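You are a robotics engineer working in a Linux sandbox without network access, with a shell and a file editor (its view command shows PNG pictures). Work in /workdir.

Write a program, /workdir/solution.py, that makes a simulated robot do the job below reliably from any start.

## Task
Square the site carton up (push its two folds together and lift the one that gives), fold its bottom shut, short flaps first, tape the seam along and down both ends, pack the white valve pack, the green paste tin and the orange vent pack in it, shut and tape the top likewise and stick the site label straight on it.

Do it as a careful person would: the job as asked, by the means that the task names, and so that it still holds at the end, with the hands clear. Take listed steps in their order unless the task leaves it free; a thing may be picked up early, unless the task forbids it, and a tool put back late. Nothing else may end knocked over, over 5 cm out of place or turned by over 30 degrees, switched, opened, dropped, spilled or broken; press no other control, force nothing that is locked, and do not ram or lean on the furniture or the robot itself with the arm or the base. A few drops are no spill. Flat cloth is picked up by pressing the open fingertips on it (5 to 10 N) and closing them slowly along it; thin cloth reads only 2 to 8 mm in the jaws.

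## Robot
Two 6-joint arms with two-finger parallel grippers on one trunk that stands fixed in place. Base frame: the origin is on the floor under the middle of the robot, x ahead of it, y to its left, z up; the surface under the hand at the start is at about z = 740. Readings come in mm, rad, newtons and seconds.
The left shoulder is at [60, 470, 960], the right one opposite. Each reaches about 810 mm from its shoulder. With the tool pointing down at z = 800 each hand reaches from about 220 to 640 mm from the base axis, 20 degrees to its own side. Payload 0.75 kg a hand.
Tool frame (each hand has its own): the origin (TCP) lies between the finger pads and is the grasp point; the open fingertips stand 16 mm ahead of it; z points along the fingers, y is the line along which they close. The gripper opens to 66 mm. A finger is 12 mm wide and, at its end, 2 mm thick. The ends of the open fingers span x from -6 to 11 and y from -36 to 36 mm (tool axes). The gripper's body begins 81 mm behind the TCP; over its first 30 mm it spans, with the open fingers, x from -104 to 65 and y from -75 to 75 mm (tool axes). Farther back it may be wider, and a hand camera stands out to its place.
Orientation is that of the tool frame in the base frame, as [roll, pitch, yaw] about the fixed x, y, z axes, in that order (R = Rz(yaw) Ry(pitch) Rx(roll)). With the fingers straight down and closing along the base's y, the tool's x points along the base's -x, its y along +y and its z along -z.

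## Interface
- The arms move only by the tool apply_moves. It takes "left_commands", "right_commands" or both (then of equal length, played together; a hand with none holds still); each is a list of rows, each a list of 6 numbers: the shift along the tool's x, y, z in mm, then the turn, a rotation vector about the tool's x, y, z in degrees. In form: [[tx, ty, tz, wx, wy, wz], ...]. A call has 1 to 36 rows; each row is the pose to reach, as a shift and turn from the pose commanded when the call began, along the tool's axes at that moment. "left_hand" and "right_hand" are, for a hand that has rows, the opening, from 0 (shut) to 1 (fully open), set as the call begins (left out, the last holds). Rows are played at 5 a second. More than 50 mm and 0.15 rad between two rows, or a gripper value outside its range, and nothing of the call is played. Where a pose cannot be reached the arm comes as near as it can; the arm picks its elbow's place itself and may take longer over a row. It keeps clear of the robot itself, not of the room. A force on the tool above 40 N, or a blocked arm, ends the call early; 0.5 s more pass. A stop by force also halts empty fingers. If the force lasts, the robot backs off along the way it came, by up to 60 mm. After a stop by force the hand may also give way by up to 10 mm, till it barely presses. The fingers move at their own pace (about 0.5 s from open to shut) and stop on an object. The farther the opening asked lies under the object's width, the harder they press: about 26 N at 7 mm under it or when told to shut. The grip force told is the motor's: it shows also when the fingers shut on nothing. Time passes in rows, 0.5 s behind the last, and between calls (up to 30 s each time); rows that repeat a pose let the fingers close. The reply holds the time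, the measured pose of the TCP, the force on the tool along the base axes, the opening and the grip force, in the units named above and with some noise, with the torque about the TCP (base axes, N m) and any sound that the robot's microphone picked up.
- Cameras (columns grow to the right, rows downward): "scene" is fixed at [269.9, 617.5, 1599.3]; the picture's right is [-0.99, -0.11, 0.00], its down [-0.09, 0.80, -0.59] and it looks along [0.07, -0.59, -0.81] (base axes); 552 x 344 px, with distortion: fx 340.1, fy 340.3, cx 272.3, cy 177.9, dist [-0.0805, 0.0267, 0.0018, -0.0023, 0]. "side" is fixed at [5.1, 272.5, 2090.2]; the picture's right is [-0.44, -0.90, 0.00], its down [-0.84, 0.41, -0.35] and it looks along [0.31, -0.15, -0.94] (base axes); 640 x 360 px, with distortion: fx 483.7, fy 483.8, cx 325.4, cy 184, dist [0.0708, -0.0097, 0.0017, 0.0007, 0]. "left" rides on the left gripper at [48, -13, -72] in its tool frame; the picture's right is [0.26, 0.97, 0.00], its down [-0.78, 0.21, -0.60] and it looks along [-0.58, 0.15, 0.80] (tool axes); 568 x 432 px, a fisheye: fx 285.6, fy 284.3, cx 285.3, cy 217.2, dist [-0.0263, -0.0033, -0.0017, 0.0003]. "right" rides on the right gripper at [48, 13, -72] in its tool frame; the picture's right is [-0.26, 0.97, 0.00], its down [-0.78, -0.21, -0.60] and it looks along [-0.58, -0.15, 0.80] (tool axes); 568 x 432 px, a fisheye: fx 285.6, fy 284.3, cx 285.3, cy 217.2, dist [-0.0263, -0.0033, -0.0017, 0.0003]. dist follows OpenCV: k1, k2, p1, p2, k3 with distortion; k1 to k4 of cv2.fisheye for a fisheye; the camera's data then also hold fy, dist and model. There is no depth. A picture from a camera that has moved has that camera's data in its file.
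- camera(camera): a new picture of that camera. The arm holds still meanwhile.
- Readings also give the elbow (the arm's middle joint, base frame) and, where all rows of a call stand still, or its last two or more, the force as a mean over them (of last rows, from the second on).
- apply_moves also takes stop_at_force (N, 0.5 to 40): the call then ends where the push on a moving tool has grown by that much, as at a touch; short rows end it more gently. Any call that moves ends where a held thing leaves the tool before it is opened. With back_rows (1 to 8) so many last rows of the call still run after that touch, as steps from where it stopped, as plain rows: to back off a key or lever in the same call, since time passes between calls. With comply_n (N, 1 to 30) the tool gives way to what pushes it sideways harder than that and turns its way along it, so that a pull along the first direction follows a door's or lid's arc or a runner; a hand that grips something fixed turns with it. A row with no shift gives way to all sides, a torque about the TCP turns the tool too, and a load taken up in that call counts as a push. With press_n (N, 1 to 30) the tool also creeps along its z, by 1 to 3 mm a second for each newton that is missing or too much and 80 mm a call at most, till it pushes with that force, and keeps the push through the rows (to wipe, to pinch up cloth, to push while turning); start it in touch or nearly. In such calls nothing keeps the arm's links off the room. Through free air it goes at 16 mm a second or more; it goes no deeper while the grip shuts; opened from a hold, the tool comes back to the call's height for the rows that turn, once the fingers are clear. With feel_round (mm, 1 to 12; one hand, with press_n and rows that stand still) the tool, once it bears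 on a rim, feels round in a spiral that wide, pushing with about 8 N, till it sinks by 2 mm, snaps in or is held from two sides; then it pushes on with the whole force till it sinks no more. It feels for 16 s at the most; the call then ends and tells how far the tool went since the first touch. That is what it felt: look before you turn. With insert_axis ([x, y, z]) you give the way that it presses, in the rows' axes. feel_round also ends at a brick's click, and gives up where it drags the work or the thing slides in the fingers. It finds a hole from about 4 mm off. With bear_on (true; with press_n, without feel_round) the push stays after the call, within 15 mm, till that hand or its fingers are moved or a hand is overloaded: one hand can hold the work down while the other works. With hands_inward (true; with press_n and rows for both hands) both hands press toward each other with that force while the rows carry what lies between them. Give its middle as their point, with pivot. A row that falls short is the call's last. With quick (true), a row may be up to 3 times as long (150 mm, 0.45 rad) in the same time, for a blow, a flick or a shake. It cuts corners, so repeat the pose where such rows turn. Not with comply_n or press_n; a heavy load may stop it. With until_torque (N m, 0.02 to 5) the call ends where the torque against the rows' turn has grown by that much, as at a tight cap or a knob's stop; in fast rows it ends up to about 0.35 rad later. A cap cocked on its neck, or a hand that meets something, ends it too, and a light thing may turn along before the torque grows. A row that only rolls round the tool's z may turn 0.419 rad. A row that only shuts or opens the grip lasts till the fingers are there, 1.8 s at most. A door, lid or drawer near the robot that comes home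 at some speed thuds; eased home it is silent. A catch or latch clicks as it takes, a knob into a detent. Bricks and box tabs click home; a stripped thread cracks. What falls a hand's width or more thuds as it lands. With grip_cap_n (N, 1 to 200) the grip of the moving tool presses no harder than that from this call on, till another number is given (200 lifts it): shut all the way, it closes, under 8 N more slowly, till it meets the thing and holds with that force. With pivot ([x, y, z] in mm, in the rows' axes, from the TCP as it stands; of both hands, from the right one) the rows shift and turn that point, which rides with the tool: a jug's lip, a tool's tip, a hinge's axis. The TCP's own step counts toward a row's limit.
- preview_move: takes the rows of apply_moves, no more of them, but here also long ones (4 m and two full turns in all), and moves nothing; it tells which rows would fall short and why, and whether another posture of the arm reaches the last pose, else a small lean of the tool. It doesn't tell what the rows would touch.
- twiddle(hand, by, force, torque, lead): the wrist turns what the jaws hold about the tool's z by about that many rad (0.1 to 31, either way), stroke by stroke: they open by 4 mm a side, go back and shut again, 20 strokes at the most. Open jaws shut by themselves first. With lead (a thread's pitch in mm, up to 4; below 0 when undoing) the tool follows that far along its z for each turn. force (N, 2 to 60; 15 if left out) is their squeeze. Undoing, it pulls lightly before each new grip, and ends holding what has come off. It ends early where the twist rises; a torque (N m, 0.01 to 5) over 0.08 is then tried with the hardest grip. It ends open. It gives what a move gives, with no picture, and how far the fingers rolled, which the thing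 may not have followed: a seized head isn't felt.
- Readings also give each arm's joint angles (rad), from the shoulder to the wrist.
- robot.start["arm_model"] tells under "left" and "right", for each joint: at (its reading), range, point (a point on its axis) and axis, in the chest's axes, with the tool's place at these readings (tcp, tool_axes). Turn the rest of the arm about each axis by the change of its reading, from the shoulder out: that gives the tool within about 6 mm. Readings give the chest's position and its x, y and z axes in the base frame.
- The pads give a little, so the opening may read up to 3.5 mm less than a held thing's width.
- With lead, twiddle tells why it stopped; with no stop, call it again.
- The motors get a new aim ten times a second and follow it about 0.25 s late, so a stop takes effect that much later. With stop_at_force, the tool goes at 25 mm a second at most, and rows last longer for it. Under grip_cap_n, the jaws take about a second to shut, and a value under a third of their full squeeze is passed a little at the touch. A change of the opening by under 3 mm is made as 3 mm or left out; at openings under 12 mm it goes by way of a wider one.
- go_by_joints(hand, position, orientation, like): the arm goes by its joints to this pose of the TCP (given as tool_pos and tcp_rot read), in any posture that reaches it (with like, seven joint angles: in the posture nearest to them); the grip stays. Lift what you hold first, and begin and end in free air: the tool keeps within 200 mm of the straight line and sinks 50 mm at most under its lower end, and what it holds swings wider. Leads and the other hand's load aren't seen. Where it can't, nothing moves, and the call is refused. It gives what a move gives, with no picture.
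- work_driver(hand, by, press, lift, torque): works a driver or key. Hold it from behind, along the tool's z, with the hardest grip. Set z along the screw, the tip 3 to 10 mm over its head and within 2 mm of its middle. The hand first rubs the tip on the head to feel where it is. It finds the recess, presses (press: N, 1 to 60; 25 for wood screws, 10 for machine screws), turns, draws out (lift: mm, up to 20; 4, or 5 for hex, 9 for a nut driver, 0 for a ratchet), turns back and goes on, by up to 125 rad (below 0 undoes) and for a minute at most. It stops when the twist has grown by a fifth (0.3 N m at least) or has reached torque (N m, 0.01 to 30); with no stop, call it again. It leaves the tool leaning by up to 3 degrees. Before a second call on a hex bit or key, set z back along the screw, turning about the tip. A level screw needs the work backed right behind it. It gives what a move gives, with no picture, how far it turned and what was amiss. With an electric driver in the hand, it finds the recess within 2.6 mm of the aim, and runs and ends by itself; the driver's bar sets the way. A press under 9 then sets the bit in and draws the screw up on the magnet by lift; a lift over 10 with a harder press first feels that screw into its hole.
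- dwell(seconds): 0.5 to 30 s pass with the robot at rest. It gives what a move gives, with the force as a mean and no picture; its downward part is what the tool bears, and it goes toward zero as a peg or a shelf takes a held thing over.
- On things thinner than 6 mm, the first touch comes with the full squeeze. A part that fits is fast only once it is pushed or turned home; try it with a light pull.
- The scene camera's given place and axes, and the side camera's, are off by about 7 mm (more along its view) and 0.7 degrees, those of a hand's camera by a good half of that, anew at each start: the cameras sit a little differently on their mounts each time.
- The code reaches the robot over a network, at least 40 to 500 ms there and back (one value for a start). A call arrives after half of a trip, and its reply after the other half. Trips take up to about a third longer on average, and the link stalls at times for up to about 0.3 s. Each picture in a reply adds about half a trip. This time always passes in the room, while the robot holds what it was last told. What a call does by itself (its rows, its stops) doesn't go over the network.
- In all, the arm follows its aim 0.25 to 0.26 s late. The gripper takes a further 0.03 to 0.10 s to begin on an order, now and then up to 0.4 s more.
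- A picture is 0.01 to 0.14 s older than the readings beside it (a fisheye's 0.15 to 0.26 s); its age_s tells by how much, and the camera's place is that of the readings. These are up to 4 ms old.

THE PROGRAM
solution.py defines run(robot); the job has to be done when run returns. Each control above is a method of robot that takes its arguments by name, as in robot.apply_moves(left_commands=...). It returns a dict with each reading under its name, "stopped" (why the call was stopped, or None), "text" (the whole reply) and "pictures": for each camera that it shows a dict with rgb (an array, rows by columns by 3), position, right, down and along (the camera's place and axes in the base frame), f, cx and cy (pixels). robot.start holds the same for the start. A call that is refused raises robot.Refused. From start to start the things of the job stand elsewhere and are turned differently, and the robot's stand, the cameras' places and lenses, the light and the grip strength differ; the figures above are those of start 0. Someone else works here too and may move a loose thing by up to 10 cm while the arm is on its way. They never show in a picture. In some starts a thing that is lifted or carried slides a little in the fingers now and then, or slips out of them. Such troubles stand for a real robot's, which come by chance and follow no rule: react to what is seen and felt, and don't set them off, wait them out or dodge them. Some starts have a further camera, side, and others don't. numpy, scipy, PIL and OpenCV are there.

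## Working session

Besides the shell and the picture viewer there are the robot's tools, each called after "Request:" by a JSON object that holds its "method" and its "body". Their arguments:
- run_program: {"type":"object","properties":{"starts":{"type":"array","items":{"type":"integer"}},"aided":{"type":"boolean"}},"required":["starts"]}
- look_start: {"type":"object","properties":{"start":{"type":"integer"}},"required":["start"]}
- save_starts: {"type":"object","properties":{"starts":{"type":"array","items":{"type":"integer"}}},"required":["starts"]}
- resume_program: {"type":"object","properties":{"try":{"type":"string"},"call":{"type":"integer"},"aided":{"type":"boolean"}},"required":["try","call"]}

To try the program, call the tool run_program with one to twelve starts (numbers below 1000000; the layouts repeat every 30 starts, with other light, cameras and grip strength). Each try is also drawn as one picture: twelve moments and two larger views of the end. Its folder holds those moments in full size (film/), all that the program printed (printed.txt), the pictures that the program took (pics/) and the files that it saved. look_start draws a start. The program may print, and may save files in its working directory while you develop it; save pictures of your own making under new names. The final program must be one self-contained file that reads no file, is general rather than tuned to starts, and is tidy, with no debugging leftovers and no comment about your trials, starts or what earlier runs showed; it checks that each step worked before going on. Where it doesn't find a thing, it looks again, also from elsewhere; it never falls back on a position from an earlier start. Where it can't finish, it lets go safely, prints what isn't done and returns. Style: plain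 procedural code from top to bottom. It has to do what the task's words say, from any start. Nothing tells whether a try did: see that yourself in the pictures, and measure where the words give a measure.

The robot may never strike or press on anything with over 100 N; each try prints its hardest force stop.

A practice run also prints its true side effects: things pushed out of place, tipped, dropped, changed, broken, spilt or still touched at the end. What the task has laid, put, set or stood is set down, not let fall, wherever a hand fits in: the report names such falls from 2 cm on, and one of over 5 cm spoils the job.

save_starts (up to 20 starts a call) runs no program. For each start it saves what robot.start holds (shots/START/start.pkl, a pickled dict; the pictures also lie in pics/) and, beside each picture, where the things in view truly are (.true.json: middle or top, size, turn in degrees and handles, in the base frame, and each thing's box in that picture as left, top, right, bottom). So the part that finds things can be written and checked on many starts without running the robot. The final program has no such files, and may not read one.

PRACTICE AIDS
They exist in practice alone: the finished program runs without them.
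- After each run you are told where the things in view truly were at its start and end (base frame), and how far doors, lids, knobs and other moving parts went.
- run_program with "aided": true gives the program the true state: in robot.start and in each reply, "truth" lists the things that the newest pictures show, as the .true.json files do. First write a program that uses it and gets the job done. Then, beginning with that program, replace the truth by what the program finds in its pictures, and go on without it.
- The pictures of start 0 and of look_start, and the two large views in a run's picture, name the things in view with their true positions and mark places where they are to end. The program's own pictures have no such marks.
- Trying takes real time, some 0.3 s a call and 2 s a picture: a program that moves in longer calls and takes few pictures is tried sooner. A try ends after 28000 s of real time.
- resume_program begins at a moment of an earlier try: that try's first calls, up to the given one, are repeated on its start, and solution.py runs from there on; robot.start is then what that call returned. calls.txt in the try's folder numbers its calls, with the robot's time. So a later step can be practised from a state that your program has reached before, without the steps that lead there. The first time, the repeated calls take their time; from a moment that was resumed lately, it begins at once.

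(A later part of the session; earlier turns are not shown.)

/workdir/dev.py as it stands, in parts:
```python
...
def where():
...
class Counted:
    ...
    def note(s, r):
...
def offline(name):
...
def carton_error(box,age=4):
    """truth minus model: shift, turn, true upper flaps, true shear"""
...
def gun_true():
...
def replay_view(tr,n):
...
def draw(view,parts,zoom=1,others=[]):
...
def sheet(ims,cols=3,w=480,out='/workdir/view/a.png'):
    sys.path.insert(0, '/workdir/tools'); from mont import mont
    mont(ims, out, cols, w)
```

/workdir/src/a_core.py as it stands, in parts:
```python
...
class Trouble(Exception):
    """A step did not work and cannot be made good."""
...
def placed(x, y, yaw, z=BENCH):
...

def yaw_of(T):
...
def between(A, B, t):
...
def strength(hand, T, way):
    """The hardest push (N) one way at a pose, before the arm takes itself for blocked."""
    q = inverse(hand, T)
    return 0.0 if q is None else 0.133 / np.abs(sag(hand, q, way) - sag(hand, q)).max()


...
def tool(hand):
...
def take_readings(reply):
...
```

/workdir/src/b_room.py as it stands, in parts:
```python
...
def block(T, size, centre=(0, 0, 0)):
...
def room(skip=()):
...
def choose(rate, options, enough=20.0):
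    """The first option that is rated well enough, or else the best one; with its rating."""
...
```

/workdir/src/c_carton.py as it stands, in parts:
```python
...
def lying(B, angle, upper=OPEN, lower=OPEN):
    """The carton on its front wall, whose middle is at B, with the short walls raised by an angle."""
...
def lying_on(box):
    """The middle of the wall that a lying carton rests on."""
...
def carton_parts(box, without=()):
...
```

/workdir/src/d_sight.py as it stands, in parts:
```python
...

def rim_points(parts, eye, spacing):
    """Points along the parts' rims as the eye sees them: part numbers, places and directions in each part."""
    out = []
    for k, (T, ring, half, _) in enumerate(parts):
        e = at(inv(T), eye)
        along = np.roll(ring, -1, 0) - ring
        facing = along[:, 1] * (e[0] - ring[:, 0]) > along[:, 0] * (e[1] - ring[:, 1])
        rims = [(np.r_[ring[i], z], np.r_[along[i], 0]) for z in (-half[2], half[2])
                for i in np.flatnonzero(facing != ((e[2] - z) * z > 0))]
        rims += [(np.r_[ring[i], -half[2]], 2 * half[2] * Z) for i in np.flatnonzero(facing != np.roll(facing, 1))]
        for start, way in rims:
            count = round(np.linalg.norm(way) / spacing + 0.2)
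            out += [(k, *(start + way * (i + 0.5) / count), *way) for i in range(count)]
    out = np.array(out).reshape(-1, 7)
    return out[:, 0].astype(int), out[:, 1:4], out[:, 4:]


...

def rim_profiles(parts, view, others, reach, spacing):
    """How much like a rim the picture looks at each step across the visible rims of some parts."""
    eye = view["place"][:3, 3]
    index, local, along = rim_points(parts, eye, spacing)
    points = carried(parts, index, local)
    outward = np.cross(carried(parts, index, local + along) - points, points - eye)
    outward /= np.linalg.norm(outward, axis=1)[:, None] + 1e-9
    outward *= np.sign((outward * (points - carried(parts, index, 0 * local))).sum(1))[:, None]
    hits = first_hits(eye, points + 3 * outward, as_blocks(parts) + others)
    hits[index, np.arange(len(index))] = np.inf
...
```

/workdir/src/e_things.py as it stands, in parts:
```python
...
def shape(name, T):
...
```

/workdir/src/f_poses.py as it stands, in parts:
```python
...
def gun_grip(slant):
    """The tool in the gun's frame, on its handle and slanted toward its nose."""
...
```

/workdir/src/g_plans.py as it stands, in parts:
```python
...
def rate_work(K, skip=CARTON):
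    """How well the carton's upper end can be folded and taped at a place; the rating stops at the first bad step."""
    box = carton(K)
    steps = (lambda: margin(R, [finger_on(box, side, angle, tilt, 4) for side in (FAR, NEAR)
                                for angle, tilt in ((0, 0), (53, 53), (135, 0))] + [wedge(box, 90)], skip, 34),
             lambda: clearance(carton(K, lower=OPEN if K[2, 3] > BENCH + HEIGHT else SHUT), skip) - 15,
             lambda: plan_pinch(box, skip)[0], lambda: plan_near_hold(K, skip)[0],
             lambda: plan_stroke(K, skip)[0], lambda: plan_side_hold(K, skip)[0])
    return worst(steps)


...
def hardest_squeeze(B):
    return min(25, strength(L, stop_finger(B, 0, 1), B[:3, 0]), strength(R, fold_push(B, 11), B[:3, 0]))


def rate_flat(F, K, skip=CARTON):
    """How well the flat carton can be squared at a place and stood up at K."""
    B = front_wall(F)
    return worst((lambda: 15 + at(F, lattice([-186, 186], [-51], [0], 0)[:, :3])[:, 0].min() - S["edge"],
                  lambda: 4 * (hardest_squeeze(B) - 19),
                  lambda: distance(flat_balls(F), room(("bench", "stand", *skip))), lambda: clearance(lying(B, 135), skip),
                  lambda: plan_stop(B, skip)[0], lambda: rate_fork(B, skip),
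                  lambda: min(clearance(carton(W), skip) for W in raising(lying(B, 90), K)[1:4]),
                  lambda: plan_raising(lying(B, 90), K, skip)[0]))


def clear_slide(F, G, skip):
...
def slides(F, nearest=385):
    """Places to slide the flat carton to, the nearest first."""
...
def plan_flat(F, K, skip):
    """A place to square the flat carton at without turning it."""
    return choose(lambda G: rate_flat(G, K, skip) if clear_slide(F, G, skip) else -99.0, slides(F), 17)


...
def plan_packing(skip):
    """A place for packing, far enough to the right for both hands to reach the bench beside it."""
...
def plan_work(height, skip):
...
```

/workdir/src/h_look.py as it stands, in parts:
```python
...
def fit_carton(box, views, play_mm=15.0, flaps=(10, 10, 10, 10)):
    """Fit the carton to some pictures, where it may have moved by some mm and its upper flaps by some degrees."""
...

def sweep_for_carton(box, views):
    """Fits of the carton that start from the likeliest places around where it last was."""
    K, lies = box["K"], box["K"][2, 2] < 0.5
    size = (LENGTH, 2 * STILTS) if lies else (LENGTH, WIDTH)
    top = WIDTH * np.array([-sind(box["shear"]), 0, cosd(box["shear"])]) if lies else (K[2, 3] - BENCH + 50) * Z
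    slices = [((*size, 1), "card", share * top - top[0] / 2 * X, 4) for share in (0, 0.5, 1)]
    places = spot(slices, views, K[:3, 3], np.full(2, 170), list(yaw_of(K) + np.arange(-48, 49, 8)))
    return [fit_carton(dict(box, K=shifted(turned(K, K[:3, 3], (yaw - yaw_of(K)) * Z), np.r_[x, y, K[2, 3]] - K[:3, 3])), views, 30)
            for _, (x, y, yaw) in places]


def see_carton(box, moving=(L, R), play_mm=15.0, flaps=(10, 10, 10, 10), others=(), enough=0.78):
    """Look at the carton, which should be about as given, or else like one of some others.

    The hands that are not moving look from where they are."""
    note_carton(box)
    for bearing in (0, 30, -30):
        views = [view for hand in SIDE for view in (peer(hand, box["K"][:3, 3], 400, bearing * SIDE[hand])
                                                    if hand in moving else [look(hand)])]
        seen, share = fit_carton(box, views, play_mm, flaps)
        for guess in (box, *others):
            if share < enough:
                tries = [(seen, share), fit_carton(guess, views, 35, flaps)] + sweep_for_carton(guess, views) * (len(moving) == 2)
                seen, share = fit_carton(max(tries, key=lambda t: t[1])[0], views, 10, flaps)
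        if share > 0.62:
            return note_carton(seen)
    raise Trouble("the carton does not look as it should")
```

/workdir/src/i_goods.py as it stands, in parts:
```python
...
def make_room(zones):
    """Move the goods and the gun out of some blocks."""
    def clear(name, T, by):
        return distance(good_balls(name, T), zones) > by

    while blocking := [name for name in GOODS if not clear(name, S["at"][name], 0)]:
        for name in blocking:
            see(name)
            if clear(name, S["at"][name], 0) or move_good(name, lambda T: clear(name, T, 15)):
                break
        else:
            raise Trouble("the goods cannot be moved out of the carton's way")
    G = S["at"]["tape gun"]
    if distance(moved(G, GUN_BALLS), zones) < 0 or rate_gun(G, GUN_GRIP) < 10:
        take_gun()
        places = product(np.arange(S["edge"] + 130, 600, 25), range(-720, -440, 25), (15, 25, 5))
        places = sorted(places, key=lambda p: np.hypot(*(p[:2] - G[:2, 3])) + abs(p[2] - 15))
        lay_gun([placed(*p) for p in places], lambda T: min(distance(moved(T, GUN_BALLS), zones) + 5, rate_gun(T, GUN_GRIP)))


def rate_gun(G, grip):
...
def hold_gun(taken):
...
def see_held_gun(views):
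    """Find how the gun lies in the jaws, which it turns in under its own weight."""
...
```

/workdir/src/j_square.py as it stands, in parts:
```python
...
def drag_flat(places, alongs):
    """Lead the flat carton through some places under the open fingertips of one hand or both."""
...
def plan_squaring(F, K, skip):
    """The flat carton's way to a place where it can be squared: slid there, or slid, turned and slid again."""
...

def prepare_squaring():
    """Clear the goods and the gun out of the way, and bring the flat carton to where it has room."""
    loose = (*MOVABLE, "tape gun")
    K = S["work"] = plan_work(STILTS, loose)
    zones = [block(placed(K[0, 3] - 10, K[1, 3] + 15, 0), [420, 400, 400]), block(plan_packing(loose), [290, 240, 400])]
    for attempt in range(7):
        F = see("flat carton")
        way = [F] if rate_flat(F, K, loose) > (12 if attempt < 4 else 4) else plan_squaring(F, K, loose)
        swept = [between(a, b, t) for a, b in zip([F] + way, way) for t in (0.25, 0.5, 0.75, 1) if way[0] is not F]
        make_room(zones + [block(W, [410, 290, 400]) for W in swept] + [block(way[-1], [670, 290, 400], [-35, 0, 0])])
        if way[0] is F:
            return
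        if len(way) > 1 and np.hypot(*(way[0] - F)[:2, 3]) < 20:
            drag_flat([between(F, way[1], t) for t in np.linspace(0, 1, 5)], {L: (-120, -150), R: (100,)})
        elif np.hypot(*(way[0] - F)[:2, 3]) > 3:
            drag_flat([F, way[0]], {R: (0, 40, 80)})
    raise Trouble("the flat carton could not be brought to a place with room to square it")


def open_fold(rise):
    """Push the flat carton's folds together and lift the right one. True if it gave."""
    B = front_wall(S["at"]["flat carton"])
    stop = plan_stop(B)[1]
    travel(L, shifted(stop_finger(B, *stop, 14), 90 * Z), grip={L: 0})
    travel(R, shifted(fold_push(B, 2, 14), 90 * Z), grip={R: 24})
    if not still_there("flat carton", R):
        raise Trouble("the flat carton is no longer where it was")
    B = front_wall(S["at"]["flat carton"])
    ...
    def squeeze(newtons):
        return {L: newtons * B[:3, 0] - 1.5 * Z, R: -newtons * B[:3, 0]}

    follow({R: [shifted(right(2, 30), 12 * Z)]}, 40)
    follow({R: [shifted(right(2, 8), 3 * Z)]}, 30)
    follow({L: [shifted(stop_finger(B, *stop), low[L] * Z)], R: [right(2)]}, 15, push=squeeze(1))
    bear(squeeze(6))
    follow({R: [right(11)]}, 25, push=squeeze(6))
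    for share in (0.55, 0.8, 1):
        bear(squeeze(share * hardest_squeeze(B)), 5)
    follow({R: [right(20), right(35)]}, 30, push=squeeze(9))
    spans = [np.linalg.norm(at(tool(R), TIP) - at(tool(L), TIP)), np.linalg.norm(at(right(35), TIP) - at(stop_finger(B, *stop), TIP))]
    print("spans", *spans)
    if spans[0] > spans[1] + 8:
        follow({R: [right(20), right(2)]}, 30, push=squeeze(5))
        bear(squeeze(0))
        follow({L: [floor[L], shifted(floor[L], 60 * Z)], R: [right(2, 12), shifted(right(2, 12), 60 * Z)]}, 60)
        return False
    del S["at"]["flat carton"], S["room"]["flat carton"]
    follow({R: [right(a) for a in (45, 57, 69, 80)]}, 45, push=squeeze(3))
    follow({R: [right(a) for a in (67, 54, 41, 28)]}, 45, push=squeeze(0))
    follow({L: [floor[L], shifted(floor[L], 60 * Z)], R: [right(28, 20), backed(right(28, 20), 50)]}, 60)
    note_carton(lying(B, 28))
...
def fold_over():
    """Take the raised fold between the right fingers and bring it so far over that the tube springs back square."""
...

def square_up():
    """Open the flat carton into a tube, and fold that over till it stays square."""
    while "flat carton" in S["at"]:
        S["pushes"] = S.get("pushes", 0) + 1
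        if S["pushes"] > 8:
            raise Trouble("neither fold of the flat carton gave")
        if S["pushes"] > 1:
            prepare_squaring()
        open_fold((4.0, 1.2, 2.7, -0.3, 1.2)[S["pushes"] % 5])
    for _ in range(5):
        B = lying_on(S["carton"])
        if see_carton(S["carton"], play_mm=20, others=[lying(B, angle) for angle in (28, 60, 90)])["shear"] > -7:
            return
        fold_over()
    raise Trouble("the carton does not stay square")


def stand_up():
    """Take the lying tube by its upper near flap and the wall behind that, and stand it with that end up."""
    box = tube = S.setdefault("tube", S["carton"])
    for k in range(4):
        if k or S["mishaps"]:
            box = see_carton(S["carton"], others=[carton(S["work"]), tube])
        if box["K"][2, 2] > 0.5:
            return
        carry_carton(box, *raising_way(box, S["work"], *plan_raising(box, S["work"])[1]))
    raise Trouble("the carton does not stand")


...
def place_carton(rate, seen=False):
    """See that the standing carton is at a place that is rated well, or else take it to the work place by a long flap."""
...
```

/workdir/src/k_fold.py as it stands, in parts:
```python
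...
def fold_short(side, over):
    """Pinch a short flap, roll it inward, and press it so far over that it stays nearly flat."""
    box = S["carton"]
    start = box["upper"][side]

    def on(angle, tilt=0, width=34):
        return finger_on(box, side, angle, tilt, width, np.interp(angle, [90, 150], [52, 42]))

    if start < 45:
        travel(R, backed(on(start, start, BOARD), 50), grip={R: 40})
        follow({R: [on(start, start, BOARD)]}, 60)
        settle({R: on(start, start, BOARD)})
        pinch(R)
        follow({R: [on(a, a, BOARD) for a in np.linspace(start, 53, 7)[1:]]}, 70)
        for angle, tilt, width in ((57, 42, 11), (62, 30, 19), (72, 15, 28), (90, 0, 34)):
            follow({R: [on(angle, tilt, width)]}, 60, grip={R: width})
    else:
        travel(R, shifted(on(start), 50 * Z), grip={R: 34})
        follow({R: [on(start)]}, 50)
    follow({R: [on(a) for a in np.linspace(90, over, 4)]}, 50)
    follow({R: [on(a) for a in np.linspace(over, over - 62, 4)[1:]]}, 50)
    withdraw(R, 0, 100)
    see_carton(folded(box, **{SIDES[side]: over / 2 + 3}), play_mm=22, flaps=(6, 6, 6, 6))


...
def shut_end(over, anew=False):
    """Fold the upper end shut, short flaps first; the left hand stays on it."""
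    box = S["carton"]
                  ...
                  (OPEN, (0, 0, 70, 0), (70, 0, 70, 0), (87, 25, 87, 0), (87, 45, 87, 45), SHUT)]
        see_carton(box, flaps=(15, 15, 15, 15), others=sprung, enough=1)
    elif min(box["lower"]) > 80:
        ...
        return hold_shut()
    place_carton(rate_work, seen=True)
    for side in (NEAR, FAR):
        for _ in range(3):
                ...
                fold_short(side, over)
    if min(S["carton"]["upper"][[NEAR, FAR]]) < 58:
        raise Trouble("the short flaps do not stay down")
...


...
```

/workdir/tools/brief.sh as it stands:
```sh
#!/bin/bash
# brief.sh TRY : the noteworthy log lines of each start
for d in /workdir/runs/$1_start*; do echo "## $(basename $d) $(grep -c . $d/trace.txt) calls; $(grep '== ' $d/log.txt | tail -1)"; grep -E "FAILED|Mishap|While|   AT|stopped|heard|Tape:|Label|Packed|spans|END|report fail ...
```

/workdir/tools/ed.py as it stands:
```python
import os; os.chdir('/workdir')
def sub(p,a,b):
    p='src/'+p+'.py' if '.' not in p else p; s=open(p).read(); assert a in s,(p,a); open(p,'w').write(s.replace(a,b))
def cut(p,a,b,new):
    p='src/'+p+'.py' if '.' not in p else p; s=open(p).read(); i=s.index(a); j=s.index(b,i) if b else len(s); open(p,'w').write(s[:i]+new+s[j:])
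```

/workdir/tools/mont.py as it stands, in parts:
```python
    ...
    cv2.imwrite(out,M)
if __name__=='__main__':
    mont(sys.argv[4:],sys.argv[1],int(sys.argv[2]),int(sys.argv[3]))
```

```bash
cd /workdir; awk '$1>=148 && $1<=392' runs/068_start3/log.txt | grep -v "CHECKP\|Mishap\|   AT" | sed -E 's/ +/ /g; s/\[ /[/g' | cut -c1-190; sed -n '197,203p;308,312p' runs/068_start3/trace.txt; ls runs/068_start3/pics | sed -n '1,200p' | grep scene
```

```text
 148 spans 346.8 349.3
 157 square_up share 0.97 K [429. -79. 780.] -90 err [0.4 -0.2 -0.3] [0. 0. 0.2] upper [3. -4. 1. 4.] true [-0. 0. 0. 0.] shear -61/-62
 176 square_up share 0.96 K [427. -24. 818.] -91 err [0.3 0.5 0.1] [0.1 -0. 0.2] upper [-0. 1. 1. 0.] true [-0. 0. 0. 0.] shear -8/-8
 187 [stopped: stopped in row 14 (right hand): the held thing left the tool; the commanded pose is now th square_up/fold_over ]
 197 square_up share 0.95 K [428. -12. 818.] -91 err [0.2 0.5 0.4] [0.1 0.1 0.2] upper [0. 1. 1. 1.] true [-0. 0. 0. 0.] shear -6/-6
 197 == 3 stand it up t=416
 203 [stopped: stopped in row 4 (right hand): the force on the tool passed its limit at 41 N (the reading stand_up/carry_carton ]
 243 stand_up share 0.83 K [422. -125. 867.] -44 err [0.6 2.4 -0.6] [0.1 0. 0.2] upper [3. 18. -0. -1.] true [-0. -11. 0. 0.] shear -16/-16
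 243 == 4 fold its bottom shut t=520
 260 fold_short share 0.77 K [403. -125. 867.] -46 err [0.5 0.2 -0.3] [0.1 0. 0.4] upper [1. 6. 75. -2.] true [-0. -11. 74. -2.] shear -2/-3
 285 fold_short share 0.82 K [355. -77. 866.] -41 err [0.9 0.3 0.3] [-0. 0. 0.2] upper [67. -11. 72. -2.] true [16. -11. 74. -1.] shear -3/-3
 299 place_carton share 0.85 K [394. -154. 866.] -35 err [0.7 0.3 0.6] [-0. -0. -0.1] upper [70. -10. 73. -1.] true [16. -11. 74. -1.] shear -3/-3
 312 [stopped: stopped in row 11 (left hand): the arm was blocked; the commanded pose is now the measured shut_end/fold_back_flap ]
 326 shut_end share 0.93 K [388. -182. 866.] -22 err [0.8 -0.4 0.5] [0. 0.1 0.3] upper [17. -4. 72. -3.] true [16. -4. 73. -1.] shear -3/-3
 345 fold_short share 0.94 K [395. -188. 866.] -26 err [1.3 -0.3 0.9] [-0. -0. 0.1] upper [71. -5. 72. -3.] true [71. -5. 73. -1.] shear -2/-3
 362 fold_back_flap share 0.89 K [398. -187. 866.] -25 err [1.4 1. 0.5] [0.1 0.1 0.2] upper [86. 63. 87. -2.] true [89. 64. 87. -1.] shear -1/-1
 375 fold_front_flap share 0.93 K [403. -169. 866.] -19 err [1.8 -0.1 0.4] [0. -0. -0.2] upper [90. 78. 90. 78.] true [89. 79. 89. 78.] shear 1/-0
 386 fold_front_flap share 0.91 K [403. -170. 866.] -19 err [1.2 0.8 0.5] [0.1 -0. 0.2] upper [90. 90. 90. 90.] true [90. 90. 90. 90.] shear -0/0
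 386 == 5 tape the bottom t=818
 389 take_gun tape gun True [522. -494.] 14 err [0.1 -1.6] 0.0
 392 take_gun tape gun True [522. -495.] 14 err [0.3 -0.5] -0.2
197 camera first_sight:18 right 
198 apply_ travel:152  R8 [ 230.   13. 1144.] F[ -1. -10.  -5.] w35.9 
199 apply_ travel:152  R9 [269.  32. 898.] F[-0. -6.  2.] w35.9 
200 apply_ carry_carton:157  R15 [376.  11. 897.] F[ -2. -10.   4.] w35.9 
201 apply_ pinch:150  R4 [377.  12. 896.] F[-2. -9.  2.] w2.6 
202 apply_ carry_carton:159  R32 [438. -89. 972.] F[ -6. -11.  21.] w12.1 
203 apply_ carry_carton:160  R14 [444. -92. 972.] F[4. 2. 4.] w10.6 
308 apply_ fold_back_flap:49  R12 [ 402. -150.  912.] F[ 1. -0.  4.] w65.6 
309 apply_ fold_back_flap:50  L22 [332. -84. 990.] F[-4. 10. 12.] w10.3 
310 apply_ fold_back_flap:51  R3 [ 404. -155.  910.] F[ 2. -1.  3.] w44.0 
311 apply_ fold_back_flap:52  R9 [ 395. -147. 1017.] F[ 2.  1. -4.] w44.2 
312 apply_ fold_back_flap:54  L19 [327. -91. 988.] F[-0.  3.  3.] w14.3 
000_scene.json
000_scene.png
1082_scene.json
1082_scene.png
1313_scene.json
1313_scene.png
1321_scene.json
1321_scene.png
240_scene.json
240_scene.png
268_scene.json
268_scene.png
356_scene.json
356_scene.png
```

```bash
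cd /workdir; awk '$1>=45 && $1<=156' runs/068_start8/log.txt | grep -v "CHECKP\|Mishap\|   AT" | sed -E 's/ +/ /g; s/\[ /[/g' | cut -c1-150; sed -n '261,272p' runs/068_start3/trace.txt
```

```text
 45 == 1 make room t=92
 51 prepare_squaring flat carton True [531. -237.] -95 err [-0.1 0.9] -0.8
 58 make_room paste tin True [504. 62.] 0 err [-0. 0.6] -51.4
 62 take_good paste tin True [505. 64.] 0 err [-1.5 -1. ] -51.4
 76 take_gun tape gun True [517. -533.] 10 err [0.7 -1.9] -0.1
 79 take_gun tape gun True [517. -533.] 10 err [0.6 -1.6] -0.4
 88 held gun True off grip [-5.8 0.2 1. -0.7 -10.5 -2.5] roller err [-3.7 -11. 10.9]
 96 drag_flat flat carton True [529. -238.] -94 err [2.3 2.7] -1.7
 109 prepare_squaring flat carton True [432. -240.] -98 err [-0.1 0.1] -0.8
 115 make_room valve pack True [440. 185.] 77 err [0.8 -0.5] 0.0
 118 take_good valve pack True [440. 185.] 77 err [0.9 -0.7] -0.2
 135 make_room paste tin True [539. 180.] 0 err [-0.3 0.3] -50.4
 138 take_good paste tin True [538. 181.] 0 err [0.5 -0.7] -50.4
 155 make_room vent pack True [622. 260.] 40 err [-0.7 -0.3] 0.8
261 apply_ travel:152  R8 [ 490. -194. 1033.] F[-8. -5. -3.] w40.0 
262 apply_ fold_short:22  R7 [ 500. -188.  980.] F[ 1. -0.  3.] w40.0 
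263 apply_ fold_short:23  R1 [ 499. -186.  981.] F[0. 0. 0.] w40.0 
264 apply_ fold_short:23  R1 [ 500. -188.  981.] F[8. 6. 0.] w40.0 
265 apply_ pinch:150  R4 [ 500. -188.  981.] F[11.  7.  1.] w2.4 
266 apply_ fold_short:25  R21 [ 468. -152.  956.] F[0. 0. 3.] w2.4 
267 apply_ fold_short:27  R7 [ 467. -151.  950.] F[6. 8. 0.] w11.7 
268 apply_ fold_short:27  R8 [ 459. -142.  948.] F[ 6.  9. -1.] w18.7 
269 apply_ fold_short:27  R9 [ 457. -143.  940.] F[ 6.  6. -0.] w27.9 
270 apply_ fold_short:27  R9 [ 456. -136.  934.] F[3. 2. 3.] w34.1 
271 apply_ fold_short:31  R7 [ 485. -159.  924.] F[ 4. -2. 23.] w34.8 
272 apply_ fold_short:32  R9 [ 441. -129.  926.] F[-4. -3. -2.] w34.1 
```

```bash
cd /workdir; cat > /tmp/e3.py <<'EOF'
import sys; sys.path.insert(0,'/workdir/tools')
from ed import *
sub('h_look','def sweep_for_carton(','''def swing_flaps(box, views):
    """The carton with each upper flap at the angle, out of all, at which the pictures show its rims best."""
    def evidence(side, angle):
        parts = carton_parts(dict(box, upper=np.where(np.arange(4) == side, angle, box["upper"])))
        rims = [rim_profiles(parts, view, things, 3, 10, 3 * side + 1) for view in views]
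        return sum((rim["score"].max(1) - np.where(rim["free"], 0.3, 0.15)).sum() for rim in rims if rim)

    box, things = dict(box, upper=box["upper"].copy()), room(("bench", "stand", *CARTON))
    for side in (BACK, FRONT, FAR, NEAR):
        score, angle = max((evidence(side, angle), angle) for angle in range(-30, 88, 3))
        if score > evidence(side, box["upper"][side]) + 2:
            box["upper"][side] = angle
    return box


def sweep_for_carton(''')
sub('d_sight','def rim_points(parts, eye, spacing):','def rim_points(parts, eye, spacing, only):')
sub('d_sight','''    for k, (T, ring, half, _) in enumerate(parts):
        e =''','''    for k in range(len(parts)) if only is None else [only]:
        T, ring, half, _ = parts[k]
        e =''')
sub('d_sight','''def rim_profiles(parts, view, others, reach, spacing):
    """How much like a rim the picture looks at each step across the visible rims of some parts."""''','''def rim_profiles(parts, view, others, reach, spacing, only=None):
    """How much like a rim the picture looks at each step across the visible rims of some parts, or of only one."""''')
sub('d_sight','rim_points(parts, eye, spacing)\n','rim_points(parts, eye, spacing, only)\n')
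EOF
python3 /tmp/e3.py; cat > tools/flaps.py <<'EOF'
import sys; sys.path.insert(0,'/workdir')
from dev import *
import types
cnt=0;t0=time.time()
for f in sum((sorted(glob.glob(f'runs/{p}*/fit*.pkl')) for p in sys.argv[1:]),[]):
    box,views,a,k,S0,truth,n=pickle.load(open(f,'rb')); S.clear(); S.update(S0); S['robot']=types.SimpleNamespace(truth=truth,n=n)
    if box['K'][2,2]<0.5: continue
    b,sh=fit_carton(box,views,*a,**k); e=carton_error(b)
    if not e or sh<0.6: continue
    b2=swing_flaps(b,views); b3,sh3=fit_carton(b2,views,10); cnt+=1
    b4=swing_flaps(dict(b,upper=np.array([40.,20,40,20])),views); b4,sh4=fit_carton(swing_flaps(b4,views),views,10)
    er=lambda x:np.nanmax(np.abs(np.minimum(x['upper'],84)-np.minimum(e[2],84)),initial=0)
    if max(er(b),er(b3),er(b4))>7: print(f[5:].replace('_start','s'),'true',e[2].round(),'fit',b['upper'].round(),'%.2f'%sh,'swung',b3['upper'].round(),'%.2f'%sh3,'blind',b4['upper'].round(),'%.2f'%sh4)
print(cnt,time.time()-t0)
EOF
python3 tools/flaps.py 063 068 | sed -E 's/ +/ /g; s/\[ /[/g; s/\. / /g; s/\.\]/]/g' | head -40
```

```text
063s2/fit288.pkl true [89 79 89 81] fit [90 80 90 82] 0.90 swung [90 80 81 82] 0.89 blind [61 80 81 82] 0.88
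063s2/fit359.pkl true [90 90 90 90] fit [90 90 90 90] 0.87 swung [81 84 83 62] 0.88 blind [81 84 83 62] 0.88
068s1/fit355.pkl true [88 64 88 -1] fit [87 64 85 -3] 0.84 swung [87 64 85 -3] 0.85 blind [83 64 74 -3] 0.90
068s1/fit368.pkl true [89 75 89 81] fit [90 77 90 83] 0.88 swung [90 77 80 79] 0.82 blind [49 77 80 78] 0.83
068s1/fit440.pkl true [90 90 90 90] fit [90 90 90 90] 0.89 swung [74 90 68 90] 0.87 blind [74 89 68 90] 0.86
068s1/fit705.pkl true [89 74 89 81] fit [90 75 90 79] 0.86 swung [90 74 -17 79] 0.87 blind [55 74 -17 79] 0.88
068s1/fit783.pkl true [90 90 90 90] fit [90 90 90 90] 0.86 swung [79 72 79 78] 0.86 blind [79 80 80 58] 0.85
068s1/fit851.pkl true [90 90 90 90] fit [90 90 90 90] 0.84 swung [80 72 78 77] 0.85 blind [79 72 78 77] 0.85
068s1/fit929.pkl true [90 90 90 90] fit [90 90 90 90] 0.86 swung [80 72 80 80] 0.86 blind [79 82 17 58] 0.84
068s1/fit999.pkl true [90 90 90 90] fit [90 90 90 90] 0.85 swung [78 82 17 58] 0.84 blind [78 82 17 58] 0.84
068s3/fit1015.pkl true [90 90 90 90] fit [90 90 90 90] 0.75 swung [90 90 22 90] 0.70 blind [82 86 22 92] 0.73
068s3/fit1029.pkl true [90 90 90 90] fit [90 90 90 90] 0.89 swung [81 85 7 68] 0.87 blind [42 85 7 86] 0.86
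068s3/fit1101.pkl true [90 90 90 90] fit [90 90 90 90] 0.87 swung [82 90 6 85] 0.90 blind [42 85 6 84] 0.87
068s3/fit1175.pkl true [90 90 90 90] fit [90 90 90 90] 0.86 swung [82 70 90 84] 0.87 blind [41 85 6 77] 0.84
068s3/fit260.pkl true [-0 -11 74 -2] fit [1 6 75 -2] 0.78 swung [0 -10 73 -2] 0.95 blind [0 -10 73 -2] 0.95
068s3/fit299.pkl true [16 -11 74 -1] fit [70 -10 73 -1] 0.85 swung [17 -10 73 -1] 0.96 blind [17 -10 73 -1] 0.95
068s3/fit362.pkl true [89 64 87 -1] fit [86 63 87 -2] 0.89 swung [86 63 87 -2] 0.89 blind [85 63 68 -2] 0.91
068s3/fit449.pkl true [90 90 90 90] fit [90 90 90 90] 0.87 swung [80 90 79 89] 0.87 blind [77 91 79 90] 0.84
068s3/fit455.pkl true [90 90 90 90] fit [90 90 90 90] 0.82 swung [53 70 90 84] 0.78 blind [53 70 39 84] 0.79
068s3/fit527.pkl true [90 90 90 90] fit [90 90 90 90] 0.84 swung [53 86 90 72] 0.83 blind [53 86 39 50] 0.80
068s3/fit647.pkl true [90 90 90 90] fit [90 90 90 90] 0.77 swung [90 90 22 90] 0.71 blind [83 87 22 -28] 0.74
068s3/fit653.pkl true [90 90 90 90] fit [90 90 90 90] 0.87 swung [82 90 6 86] 0.89 blind [43 85 6 44] 0.82
068s3/fit720.pkl true [90 90 90 90] fit [90 90 90 90] 0.71 swung [90 90 25 90] 0.70 blind [82 88 24 -25] 0.74
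068s3/fit726.pkl true [90 90 90 90] fit [90 90 90 90] 0.87 swung [44 71 6 90] 0.81 blind [43 85 7 43] 0.81
068s3/fit792.pkl true [90 90 90 90] fit [90 90 90 90] 0.75 swung [90 90 -8 90] 0.69 blind [82 88 22 -28] 0.74
068s3/fit806.pkl true [90 90 90 90] fit [90 90 90 90] 0.86 swung [82 71 90 90] 0.85 blind [42 70 41 84] 0.82
068s3/fit873.pkl true [90 90 90 90] fit [90 90 90 90] 0.73 swung [90 90 24 90] 0.68 blind [83 89 23 -26] 0.70
068s3/fit879.pkl true [90 90 90 90] fit [90 90 90 90] 0.87 swung [42 71 90 90] 0.81 blind [42 71 6 85] 0.82
068s3/fit945.pkl true [90 90 90 90] fit [90 90 90 90] 0.73 swung [90 90 25 90] 0.68 blind [82 86 25 -28] 0.71
068s3/fit951.pkl true [90 90 90 90] fit [90 90 90 90] 0.87 swung [81 90 90 85] 0.89 blind [43 85 6 77] 0.84
60 102.19352579116821
```

```bash
cd /workdir; cat > /tmp/e4.py <<'EOF'
import sys; sys.path.insert(0,'/workdir/tools')
from ed import *
cut('h_look','        seen, share = fit_carton(box, views, play_mm, flaps)','        if share > 0.62:','''        seen, share = best_fit(fit_carton(guess, views, play_mm, flaps) for guess in (box, *others))
        for guess in (box, *others):
            if share < 0.78:
                tries = [(seen, share), fit_carton(guess, views, 35, flaps)] + sweep_for_carton(guess, views) * (len(moving) == 2)
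                seen, share = fit_carton(best_fit(tries)[0], views, 10, flaps)
        if seen["K"][2, 2] > 0.5 and max(seen["upper"][[BACK, FRONT]]) < 40:
            seen, share = best_fit([(seen, share - 0.01), fit_carton(swing_flaps(seen, views), views, 10, flaps)])
''')
sub('h_look',', others=(), enough=0.78):',', others=()):')
sub('h_look','def see_carton(','''def best_fit(fits):
    return max(fits, key=lambda found: found[1])


def see_carton(''')
sub('k_fold',', enough=1)',')')
sub('a_core','0.133 / np.abs','0.112 / np.abs')
sub('g_plans','min(25, strength(L','min(22, strength(L')
sub('g_plans','4 * (hardest_squeeze(B) - 19)','4 * (hardest_squeeze(B) - 14)')
sub('g_plans','return choose(lambda G: rate_flat(G, K, skip) if clear_slide(F, G, skip) else -99.0, slides(F), 17)',
 '''return choose(lambda G: rate_flat(G, K, skip) - np.linalg.norm(G - F) / 50 if clear_slide(F, G, skip) else -99.0, slides(F), 15)''')
sub('j_square','for share in (0.55, 0.8, 1):','for share in (0.5, 0.67, 0.84, 1):')
sub('j_square','if spans[0] > spans[1] + 8:\n','if abs(spans[0] - spans[1] + 5) > 13:\n')
cut('j_square','def square_up():','def stand_up():','''def square_up():
    """Open the flat carton into a tube, and fold that over till it stays square."""
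    for _ in range(14):
        if "flat carton" in S["at"]:
            S["pushes"] = S.get("pushes", 0) + 1
            if S["pushes"] > 1:
                prepare_squaring()
            open_fold((2.7, 1.2, 0.0, 1.8)[S["pushes"] % 4])
            continue
        B = lying_on(S["carton"])
        box = see_carton(S["carton"], play_mm=20, others=[lying(B, angle) for angle in (2, 28, 60, 90)])
        if box["shear"] > -5 - 5 * S.get("overfolds", 0):
            return
        if box["shear"] < -78:
            del S["room"]["carton"]
            note("flat carton", placed(*at(lying_on(box), 75 * X)[:2], yaw_of(box["K"])))
        else:
            fold_over()
            S["overfolds"] = min(S.get("overfolds", 0) + 1, 3)
    raise Trouble("the carton could not be squared up")


''')
sub('k_fold','np.linspace(start, 53, 7)','np.linspace(start, 58, 7)')
sub('k_fold','((57, 42, 11), (62, 30, 19), (72, 15, 28), (90, 0, 34))','((64, 48, 11), (71, 35, 20), (80, 18, 28), (90, 0, 34))')
sub('g_plans','((0, 0), (53, 53), (135, 0))','((0, 0), (58, 58), (135, 0))')
cut('k_fold','    place_carton(rate_work, seen=True)\n    for side','    if min(S["carton"]["upper"][[NEAR','''    for side in (NEAR, NEAR, NEAR, FAR, FAR, FAR):
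        if S["carton"]["upper"][side] < 64:
            place_carton(rate_work, seen=True)
            fold_short(side, over)
''')
# goods that cannot be moved count as fixed
cut('j_square','def prepare_squaring():','def open_fold','''def prepare_squaring():
    """Clear the goods and the gun out of the way, and bring the flat carton to where it has room."""
    loose = {*MOVABLE, "tape gun"}
    for attempt in range(8):
        K = S["work"] = plan_work(STILTS, loose)
        zones = [block(placed(K[0, 3] - 10, K[1, 3] + 15, 0), [420, 400, 400]), block(plan_packing(loose), [290, 240, 400])]
        F = see("flat carton")
        way = [F] if rate_flat(F, K, loose) > 12 - 2 * attempt else plan_squaring(F, K, loose)
        swept = [between(a, b, t) for a, b in zip([F] + way, way) for t in (0.25, 0.5, 0.75, 1) if way[0] is not F]
        fixed = make_room(zones + [block(W, [410, 290, 400]) for W in swept] + [block(way[-1], [670, 290, 400], [-35, 0, 0])])
        if loose & fixed:
            loose -= fixed
        elif way[0] is F:
            return
        elif len(way) > 1 and np.hypot(*(way[0] - F)[:2, 3]) < 20:
            drag_flat([between(F, way[1], t) for t in np.linspace(0, 1, 5)], {L: (-120, -150), R: (100,)})
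        elif np.hypot(*(way[0] - F)[:2, 3]) > 3:
            drag_flat([F, way[0]], {R: (0, 40, 80)})
    raise Trouble("the flat carton could not be brought to a place with room to square it")


''')
sub('i_goods','"""Move the goods and the gun out of some blocks."""','"""Move the goods and the gun out of some blocks. Returns the goods that have to stay in them."""')
sub('i_goods','''            raise Trouble("the goods cannot be moved out of the carton's way")''','            break')
sub('i_goods','''rate_gun(T, GUN_GRIP)))
''','''rate_gun(T, GUN_GRIP)))
    return set(blocking)
''')
EOF
python3 /tmp/e4.py
awk '$1>=716 && $1<=1089' runs/068_start1/log.txt | grep -v "CHECKP\|Mishap\|   AT\|take_gun" | sed -E 's/ +/ /g; s/\[ /[/g' | cut -c1-130 | head -24; grep " roll" runs/068_start1/trace.txt | head -32 | sed -E 's/apply_ roll:[0-9]+//; s/ +/ /g; s/, rip/+/g'
```

```text
 716 fold_front_flap share 0.89 K [415. -154. 792.] -43 err [1.8 -0.4 0.3] [-0. 0. -0.1] upper [90. 90. 90. 90.] true [90. 90. 90.
 716 == 11 tape the top t=1716
 732 held gun True off grip [-1.8 0.1 -1.3 -0.9 -4.5 -1. ] roller err [-15.1 -6.7 9.3]
 737 [['heard: snap, rip, rip'] tape_seam/roll ]
 741 [['heard: snap, rip, rip, rip'] tape_seam/roll ]
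 761 rips 2 9 3
 762 [['heard: snap'] lay_gun/travel ]
 766 held gun True off grip [-5.8 0.2 -1.3 -1. -5.6 -0.9] roller err [-1.6 -6.3 8.6]
 777 Tape: 207 mm along the seam, and down the ends 70 mm and 70 mm
 783 shut_end share 0.85 K [416. -154. 792.] -43 err [1. -0.5 0.4] [-0. 0. 0.] upper [90. 90. 90. 90.] true [90. 90. 90. 90.] shea
 800 held gun True off grip [-4.1 0.2 0.8 -0.4 -0.7 -0.8] roller err [-6.1 0.8 7.1]
 805 [['heard: snap, rip, rip'] tape_seam/roll ]
 809 [['heard: snap, rip, rip, rip'] tape_seam/roll ]
 829 rips 2 8 3
 830 [['heard: snap'] lay_gun/travel ]
 834 held gun True off grip [-11.6 0.5 0.7 -0.8 -7.4 -1.8] roller err [-3.3 -9.3 3.6]
 845 Tape: 207 mm along the seam, and down the ends 70 mm and 70 mm
 851 shut_end share 0.84 K [416. -154. 792.] -43 err [0.5 -0.5 0.2] [-0. -0. 0.] upper [90. 90. 90. 90.] true [90. 90. 90. 90.] sh
 870 held gun True off grip [-3.6 0.2 0.8 -0.3 -1.4 -0.7] roller err [-4.5 0.7 7.1]
 875 [['heard: snap, rip, rip'] tape_seam/roll ]
 879 [['heard: snap, rip, rip'] tape_seam/roll ]
 899 rips 2 7 3
 900 [['heard: snap'] lay_gun/travel ]
 904 held gun True off grip [-11. 0.3 0.6 -0.7 -6.7 -2.5] roller err [-4.5 -12.8 5.8]
396 R6 [ 545. -238. 1054.] F[12. 2. -2.] w21.8 
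397 R8 [ 534. -231. 1054.] F[13. 3. -2.] w21.8 
398 R14 [ 531. -226. 1060.] F[-3. -5. -7.] w23.1 
399 R15 [ 528. -224. 1123.] F[-1. -5. -5.] w23.2 heard: rip+
400 R26 [ 511. -208. 1126.] F[13. 3. 1.] w22.9 
401 R15 [ 504. -210. 1125.] F[11. 4. 1.] w21.9 
402 R20 [ 427. -156. 1128.] F[7. 6. 3.] w21.9 heard: rip+
403 R19 [ 359. -108. 1117.] F[ 1. -1. 2.] w21.8 heard: rip+
411 R26 [ 265. -40. 1101.] F[-0. -4. 1.] w21.8 heard: rip+++
412 R22 [ 197. 10. 1064.] F[ 2. -8. 2.] w21.9 heard: rip+
413 R7 [ 191. 12. 1061.] F[ 2. -8. -4.] w21.9 
414 R8 [ 172. 24. 1052.] F[ 1. -10. -4.] w21.8 
415 R7 [ 173. 25. 1039.] F[-1. -0. -1.] w21.8 
416 R6 [ 179. 22. 1037.] F[-4. 1. -3.] w22.1 heard: rip
417 R15 [179. 24. 980.] F[-4. 2. 0.] w22.1 heard: rip
418 R4 [171. 26. 975.] F[-1. 10. -8.] w22.1 
419 R9 [148. 44. 984.] F[ 2. -9. -4.] w22.1 
734 R6 [ 550. -279. 983.] F[ 8. 2. -4.] w21.8 
735 R8 [ 541. -272. 981.] F[11. 2. -4.] w21.8 
736 R14 [ 538. -266. 987.] F[-0. -5. -6.] w23.1 heard: rip
737 R15 [ 534. -261. 1052.] F[ 4. -2. -4.] w23.2 heard: snap++
738 R26 [ 515. -240. 1053.] F[11. 3. -1.] w21.8 
739 R15 [ 510. -244. 1055.] F[ 9. 3. -0.] w21.8 
740 R20 [ 446. -185. 1053.] F[7. 5. 1.] w21.8 
741 R20 [ 385. -126. 1044.] F[-2. -6. -1.] w21.8 heard: snap+++
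749 R26 [ 304. -46. 1029.] F[-1. -9. 0.] w21.8 heard: rip+++
750 R22 [235. 17. 983.] F[ 1. -9. -4.] w21.8 heard: rip+
751 R7 [234. 18. 989.] F[ 0. -9. -3.] w21.8 
752 R8 [220. 33. 980.] F[ 1. -10. -4.] w21.8 
753 R7 [221. 33. 967.] F[-0. 0. -1.] w21.8 
754 R6 [228. 29. 968.] F[-3. -6. -4.] w22.1 heard: rip
755 R15 [228. 32. 909.] F[-4. 3. -2.] w22.1 heard: rip, snap+
```

```bash
cd /workdir; cat > /tmp/t4.py <<'EOF'
import sys; sys.path.insert(0,'/workdir')
from dev import *
ims=[]
for f in ('068_start1/fit777','068_start1/fit999','068_start3/fit449'):
    box,views,a,k,S0,truth,n=pickle.load(open(f'runs/{f}.pkl','rb'))
    ims+=[cv2.rotate(v['rgb'][:330,110:470,::-1].copy(),cv2.ROTATE_180) for v in views]
sheet(ims[0::2]+ims[1::2],3,360)
EOF
python3 /tmp/t4.py
```

```text
(no output)
```

View /workdir/view/a.png

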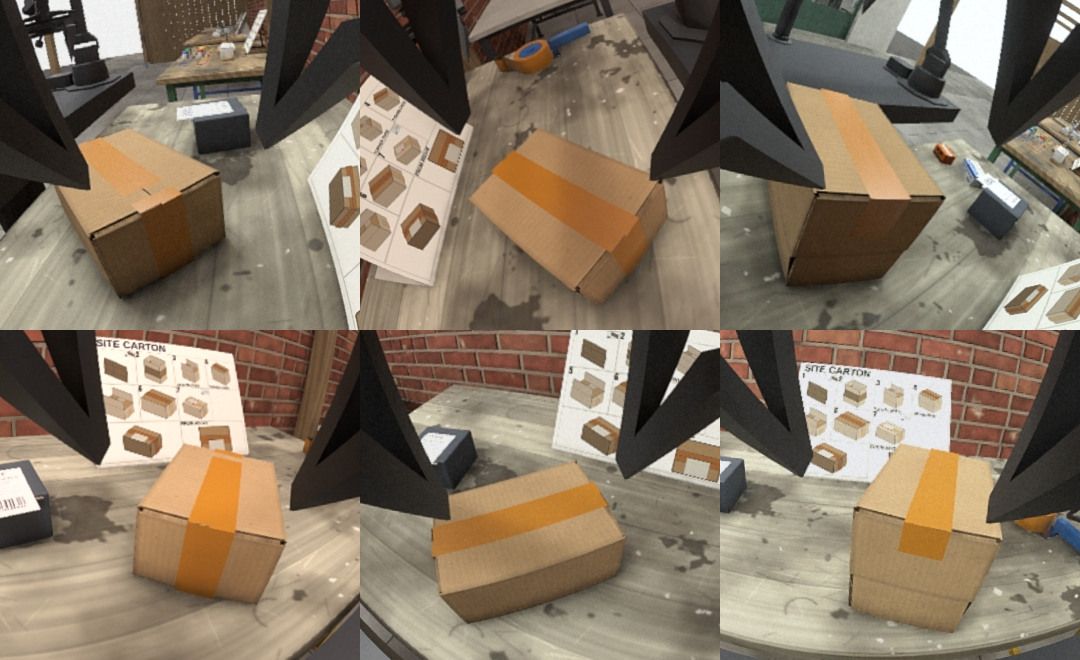

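```bash
cd /workdir; grep -h "held gun" runs/068_start{1,3}/log.txt runs/063_start2/log.txt | sed -E 's/ +/ /g; s/\[ /[/g; s/held gun True off grip//; s/roller//' | awk 'NR<=5 || (NR>=12 && NR<=17) || NR>=27'; cat > /tmp/t5.py <<'EOF'
import sys; sys.path.insert(0,'/workdir')
from dev import *
def gunview(tr,n):
    S.clear(); offline(f"s{tr.split('start')[1]}_2"); r=pickle.load(open(f'runs/{tr}/replies/{n-1}.pkl','rb'))[1]; take_readings(r)
    hold_gun(gun_grip(51)); S['room']={}; return replay_view(tr,n)
if __name__=='__main__':
  ims=[]
  for tr,n in (('068_start1',732),('068_start1',800),('068_start1',834)):
    v=gunview(tr,n); see_held_gun([v]); 
    ims.append(draw(v,shape('tape gun',tool(R)@inv(S['in hand'][2])),2)[200:,250:850]); ims.append(draw(v,shape('tape gun',gun_true()),2)[200:,250:850])
  sheet(ims[::2]+ims[1::2],3,400)
EOF
python3 /tmp/t5.py
```

```text
 86  [-8.2 0.2 -0.6 -0.8 -3.2 -3.2]  err [-5.6 -14.3 10.1]
 394  [-3. -0.1 -1.3 -0.7 -4.4 -0.9]  err [-9.4 -4.3 7.1]
 428  [-6.5 0.1 -1.1 -0.8 -6. -0.6]  err [-0.7 -3.9 4.6]
 732  [-1.8 0.1 -1.3 -0.9 -4.5 -1. ]  err [-15.1 -6.7 9.3]
 766  [-5.8 0.2 -1.3 -1. -5.6 -0.9]  err [-1.6 -6.3 8.6]
1082  [-2. -0.1 0.9 0. 0.3 -0.5]  err [-1.6 -4.8 0.5]
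 111  [-4.4 0.1 0.3 -0.4 -5.4 -0.2]  err [-1.1 -2.5 2.6]
 402  [-6. -0.2 -0.6 -1.2 -5.9 -1.1]  err [-5.6 -5.1 5.5]
 437  [-13.2 0.2 -0.6 -1.4 -12. -0.3]  err [-0.8 -0.3 6.5]
 474  [-5. -0. -0.3 -1.1 -6.7 -0.7]  err [-3.3 -0.6 3.8]
 509  [-11.6 0. 0.1 -1.1 -8.5 0. ]  err [-2.2 -2.4 0.5]
 862  [-8.5 0.3 0.9 -0.7 -6.8 0.4]  err [-2.6 -4.5 3.4]
 898  [-8. -0.1 -0.3 -0.2 -9.5 -1.2]  err [-5.3 -2.4 11.3]
 934  [-11.5 0.8 0.2 -0.8 -11. -0.8]  err [-3.2 -6.3 6. ]
 968  [-6.6 0. -0.3 -0.6 -7.2 -1.3]  err [-5.7 -3.2 8.6]
1004  [-8.6 0.6 0.1 -0.7 -7.1 0.2]  err [-4.3 -6.8 3.6]
1048  [-8.4 -0.2 -0.5 -0.3 -8.8 -1.1]  err [-4.4 1. 11.1]
1083  [-7.9 0.6 -0.3 -0.8 -9.4 -0.2]  err [-3.2 -5.9 10.2]
1120  [-5.3 0.1 -0.2 -0.7 -6.6 -1.5]  err [-6. -2.3 9. ]
1157  [-6.9 0.5 -0. -0.7 -6.6 0. ]  err [-3.8 -5. 5.4]
1194  [-2.1 -0.3 -0.2 -0.5 -10.2 -0.7]  err [-4.9 0.3 6.6]
1230  [-7.8 0.6 0.8 -0.7 -9.6 0.7]  err [-2.5 -2.8 4.9]
 127  [-4.3 0.4 -1. -0.7 -6.1 -1.7]  err [-5. -7.7 3.2]
 313  [-1.6 0.1 -1.4 -0.7 -5. -0.6]  err [-3.4 1.7 5.1]
 348  [-4.1 0.6 -2.2 -1.3 -6.1 -0.7]  err [-3.2 -4.5 4.3]
```

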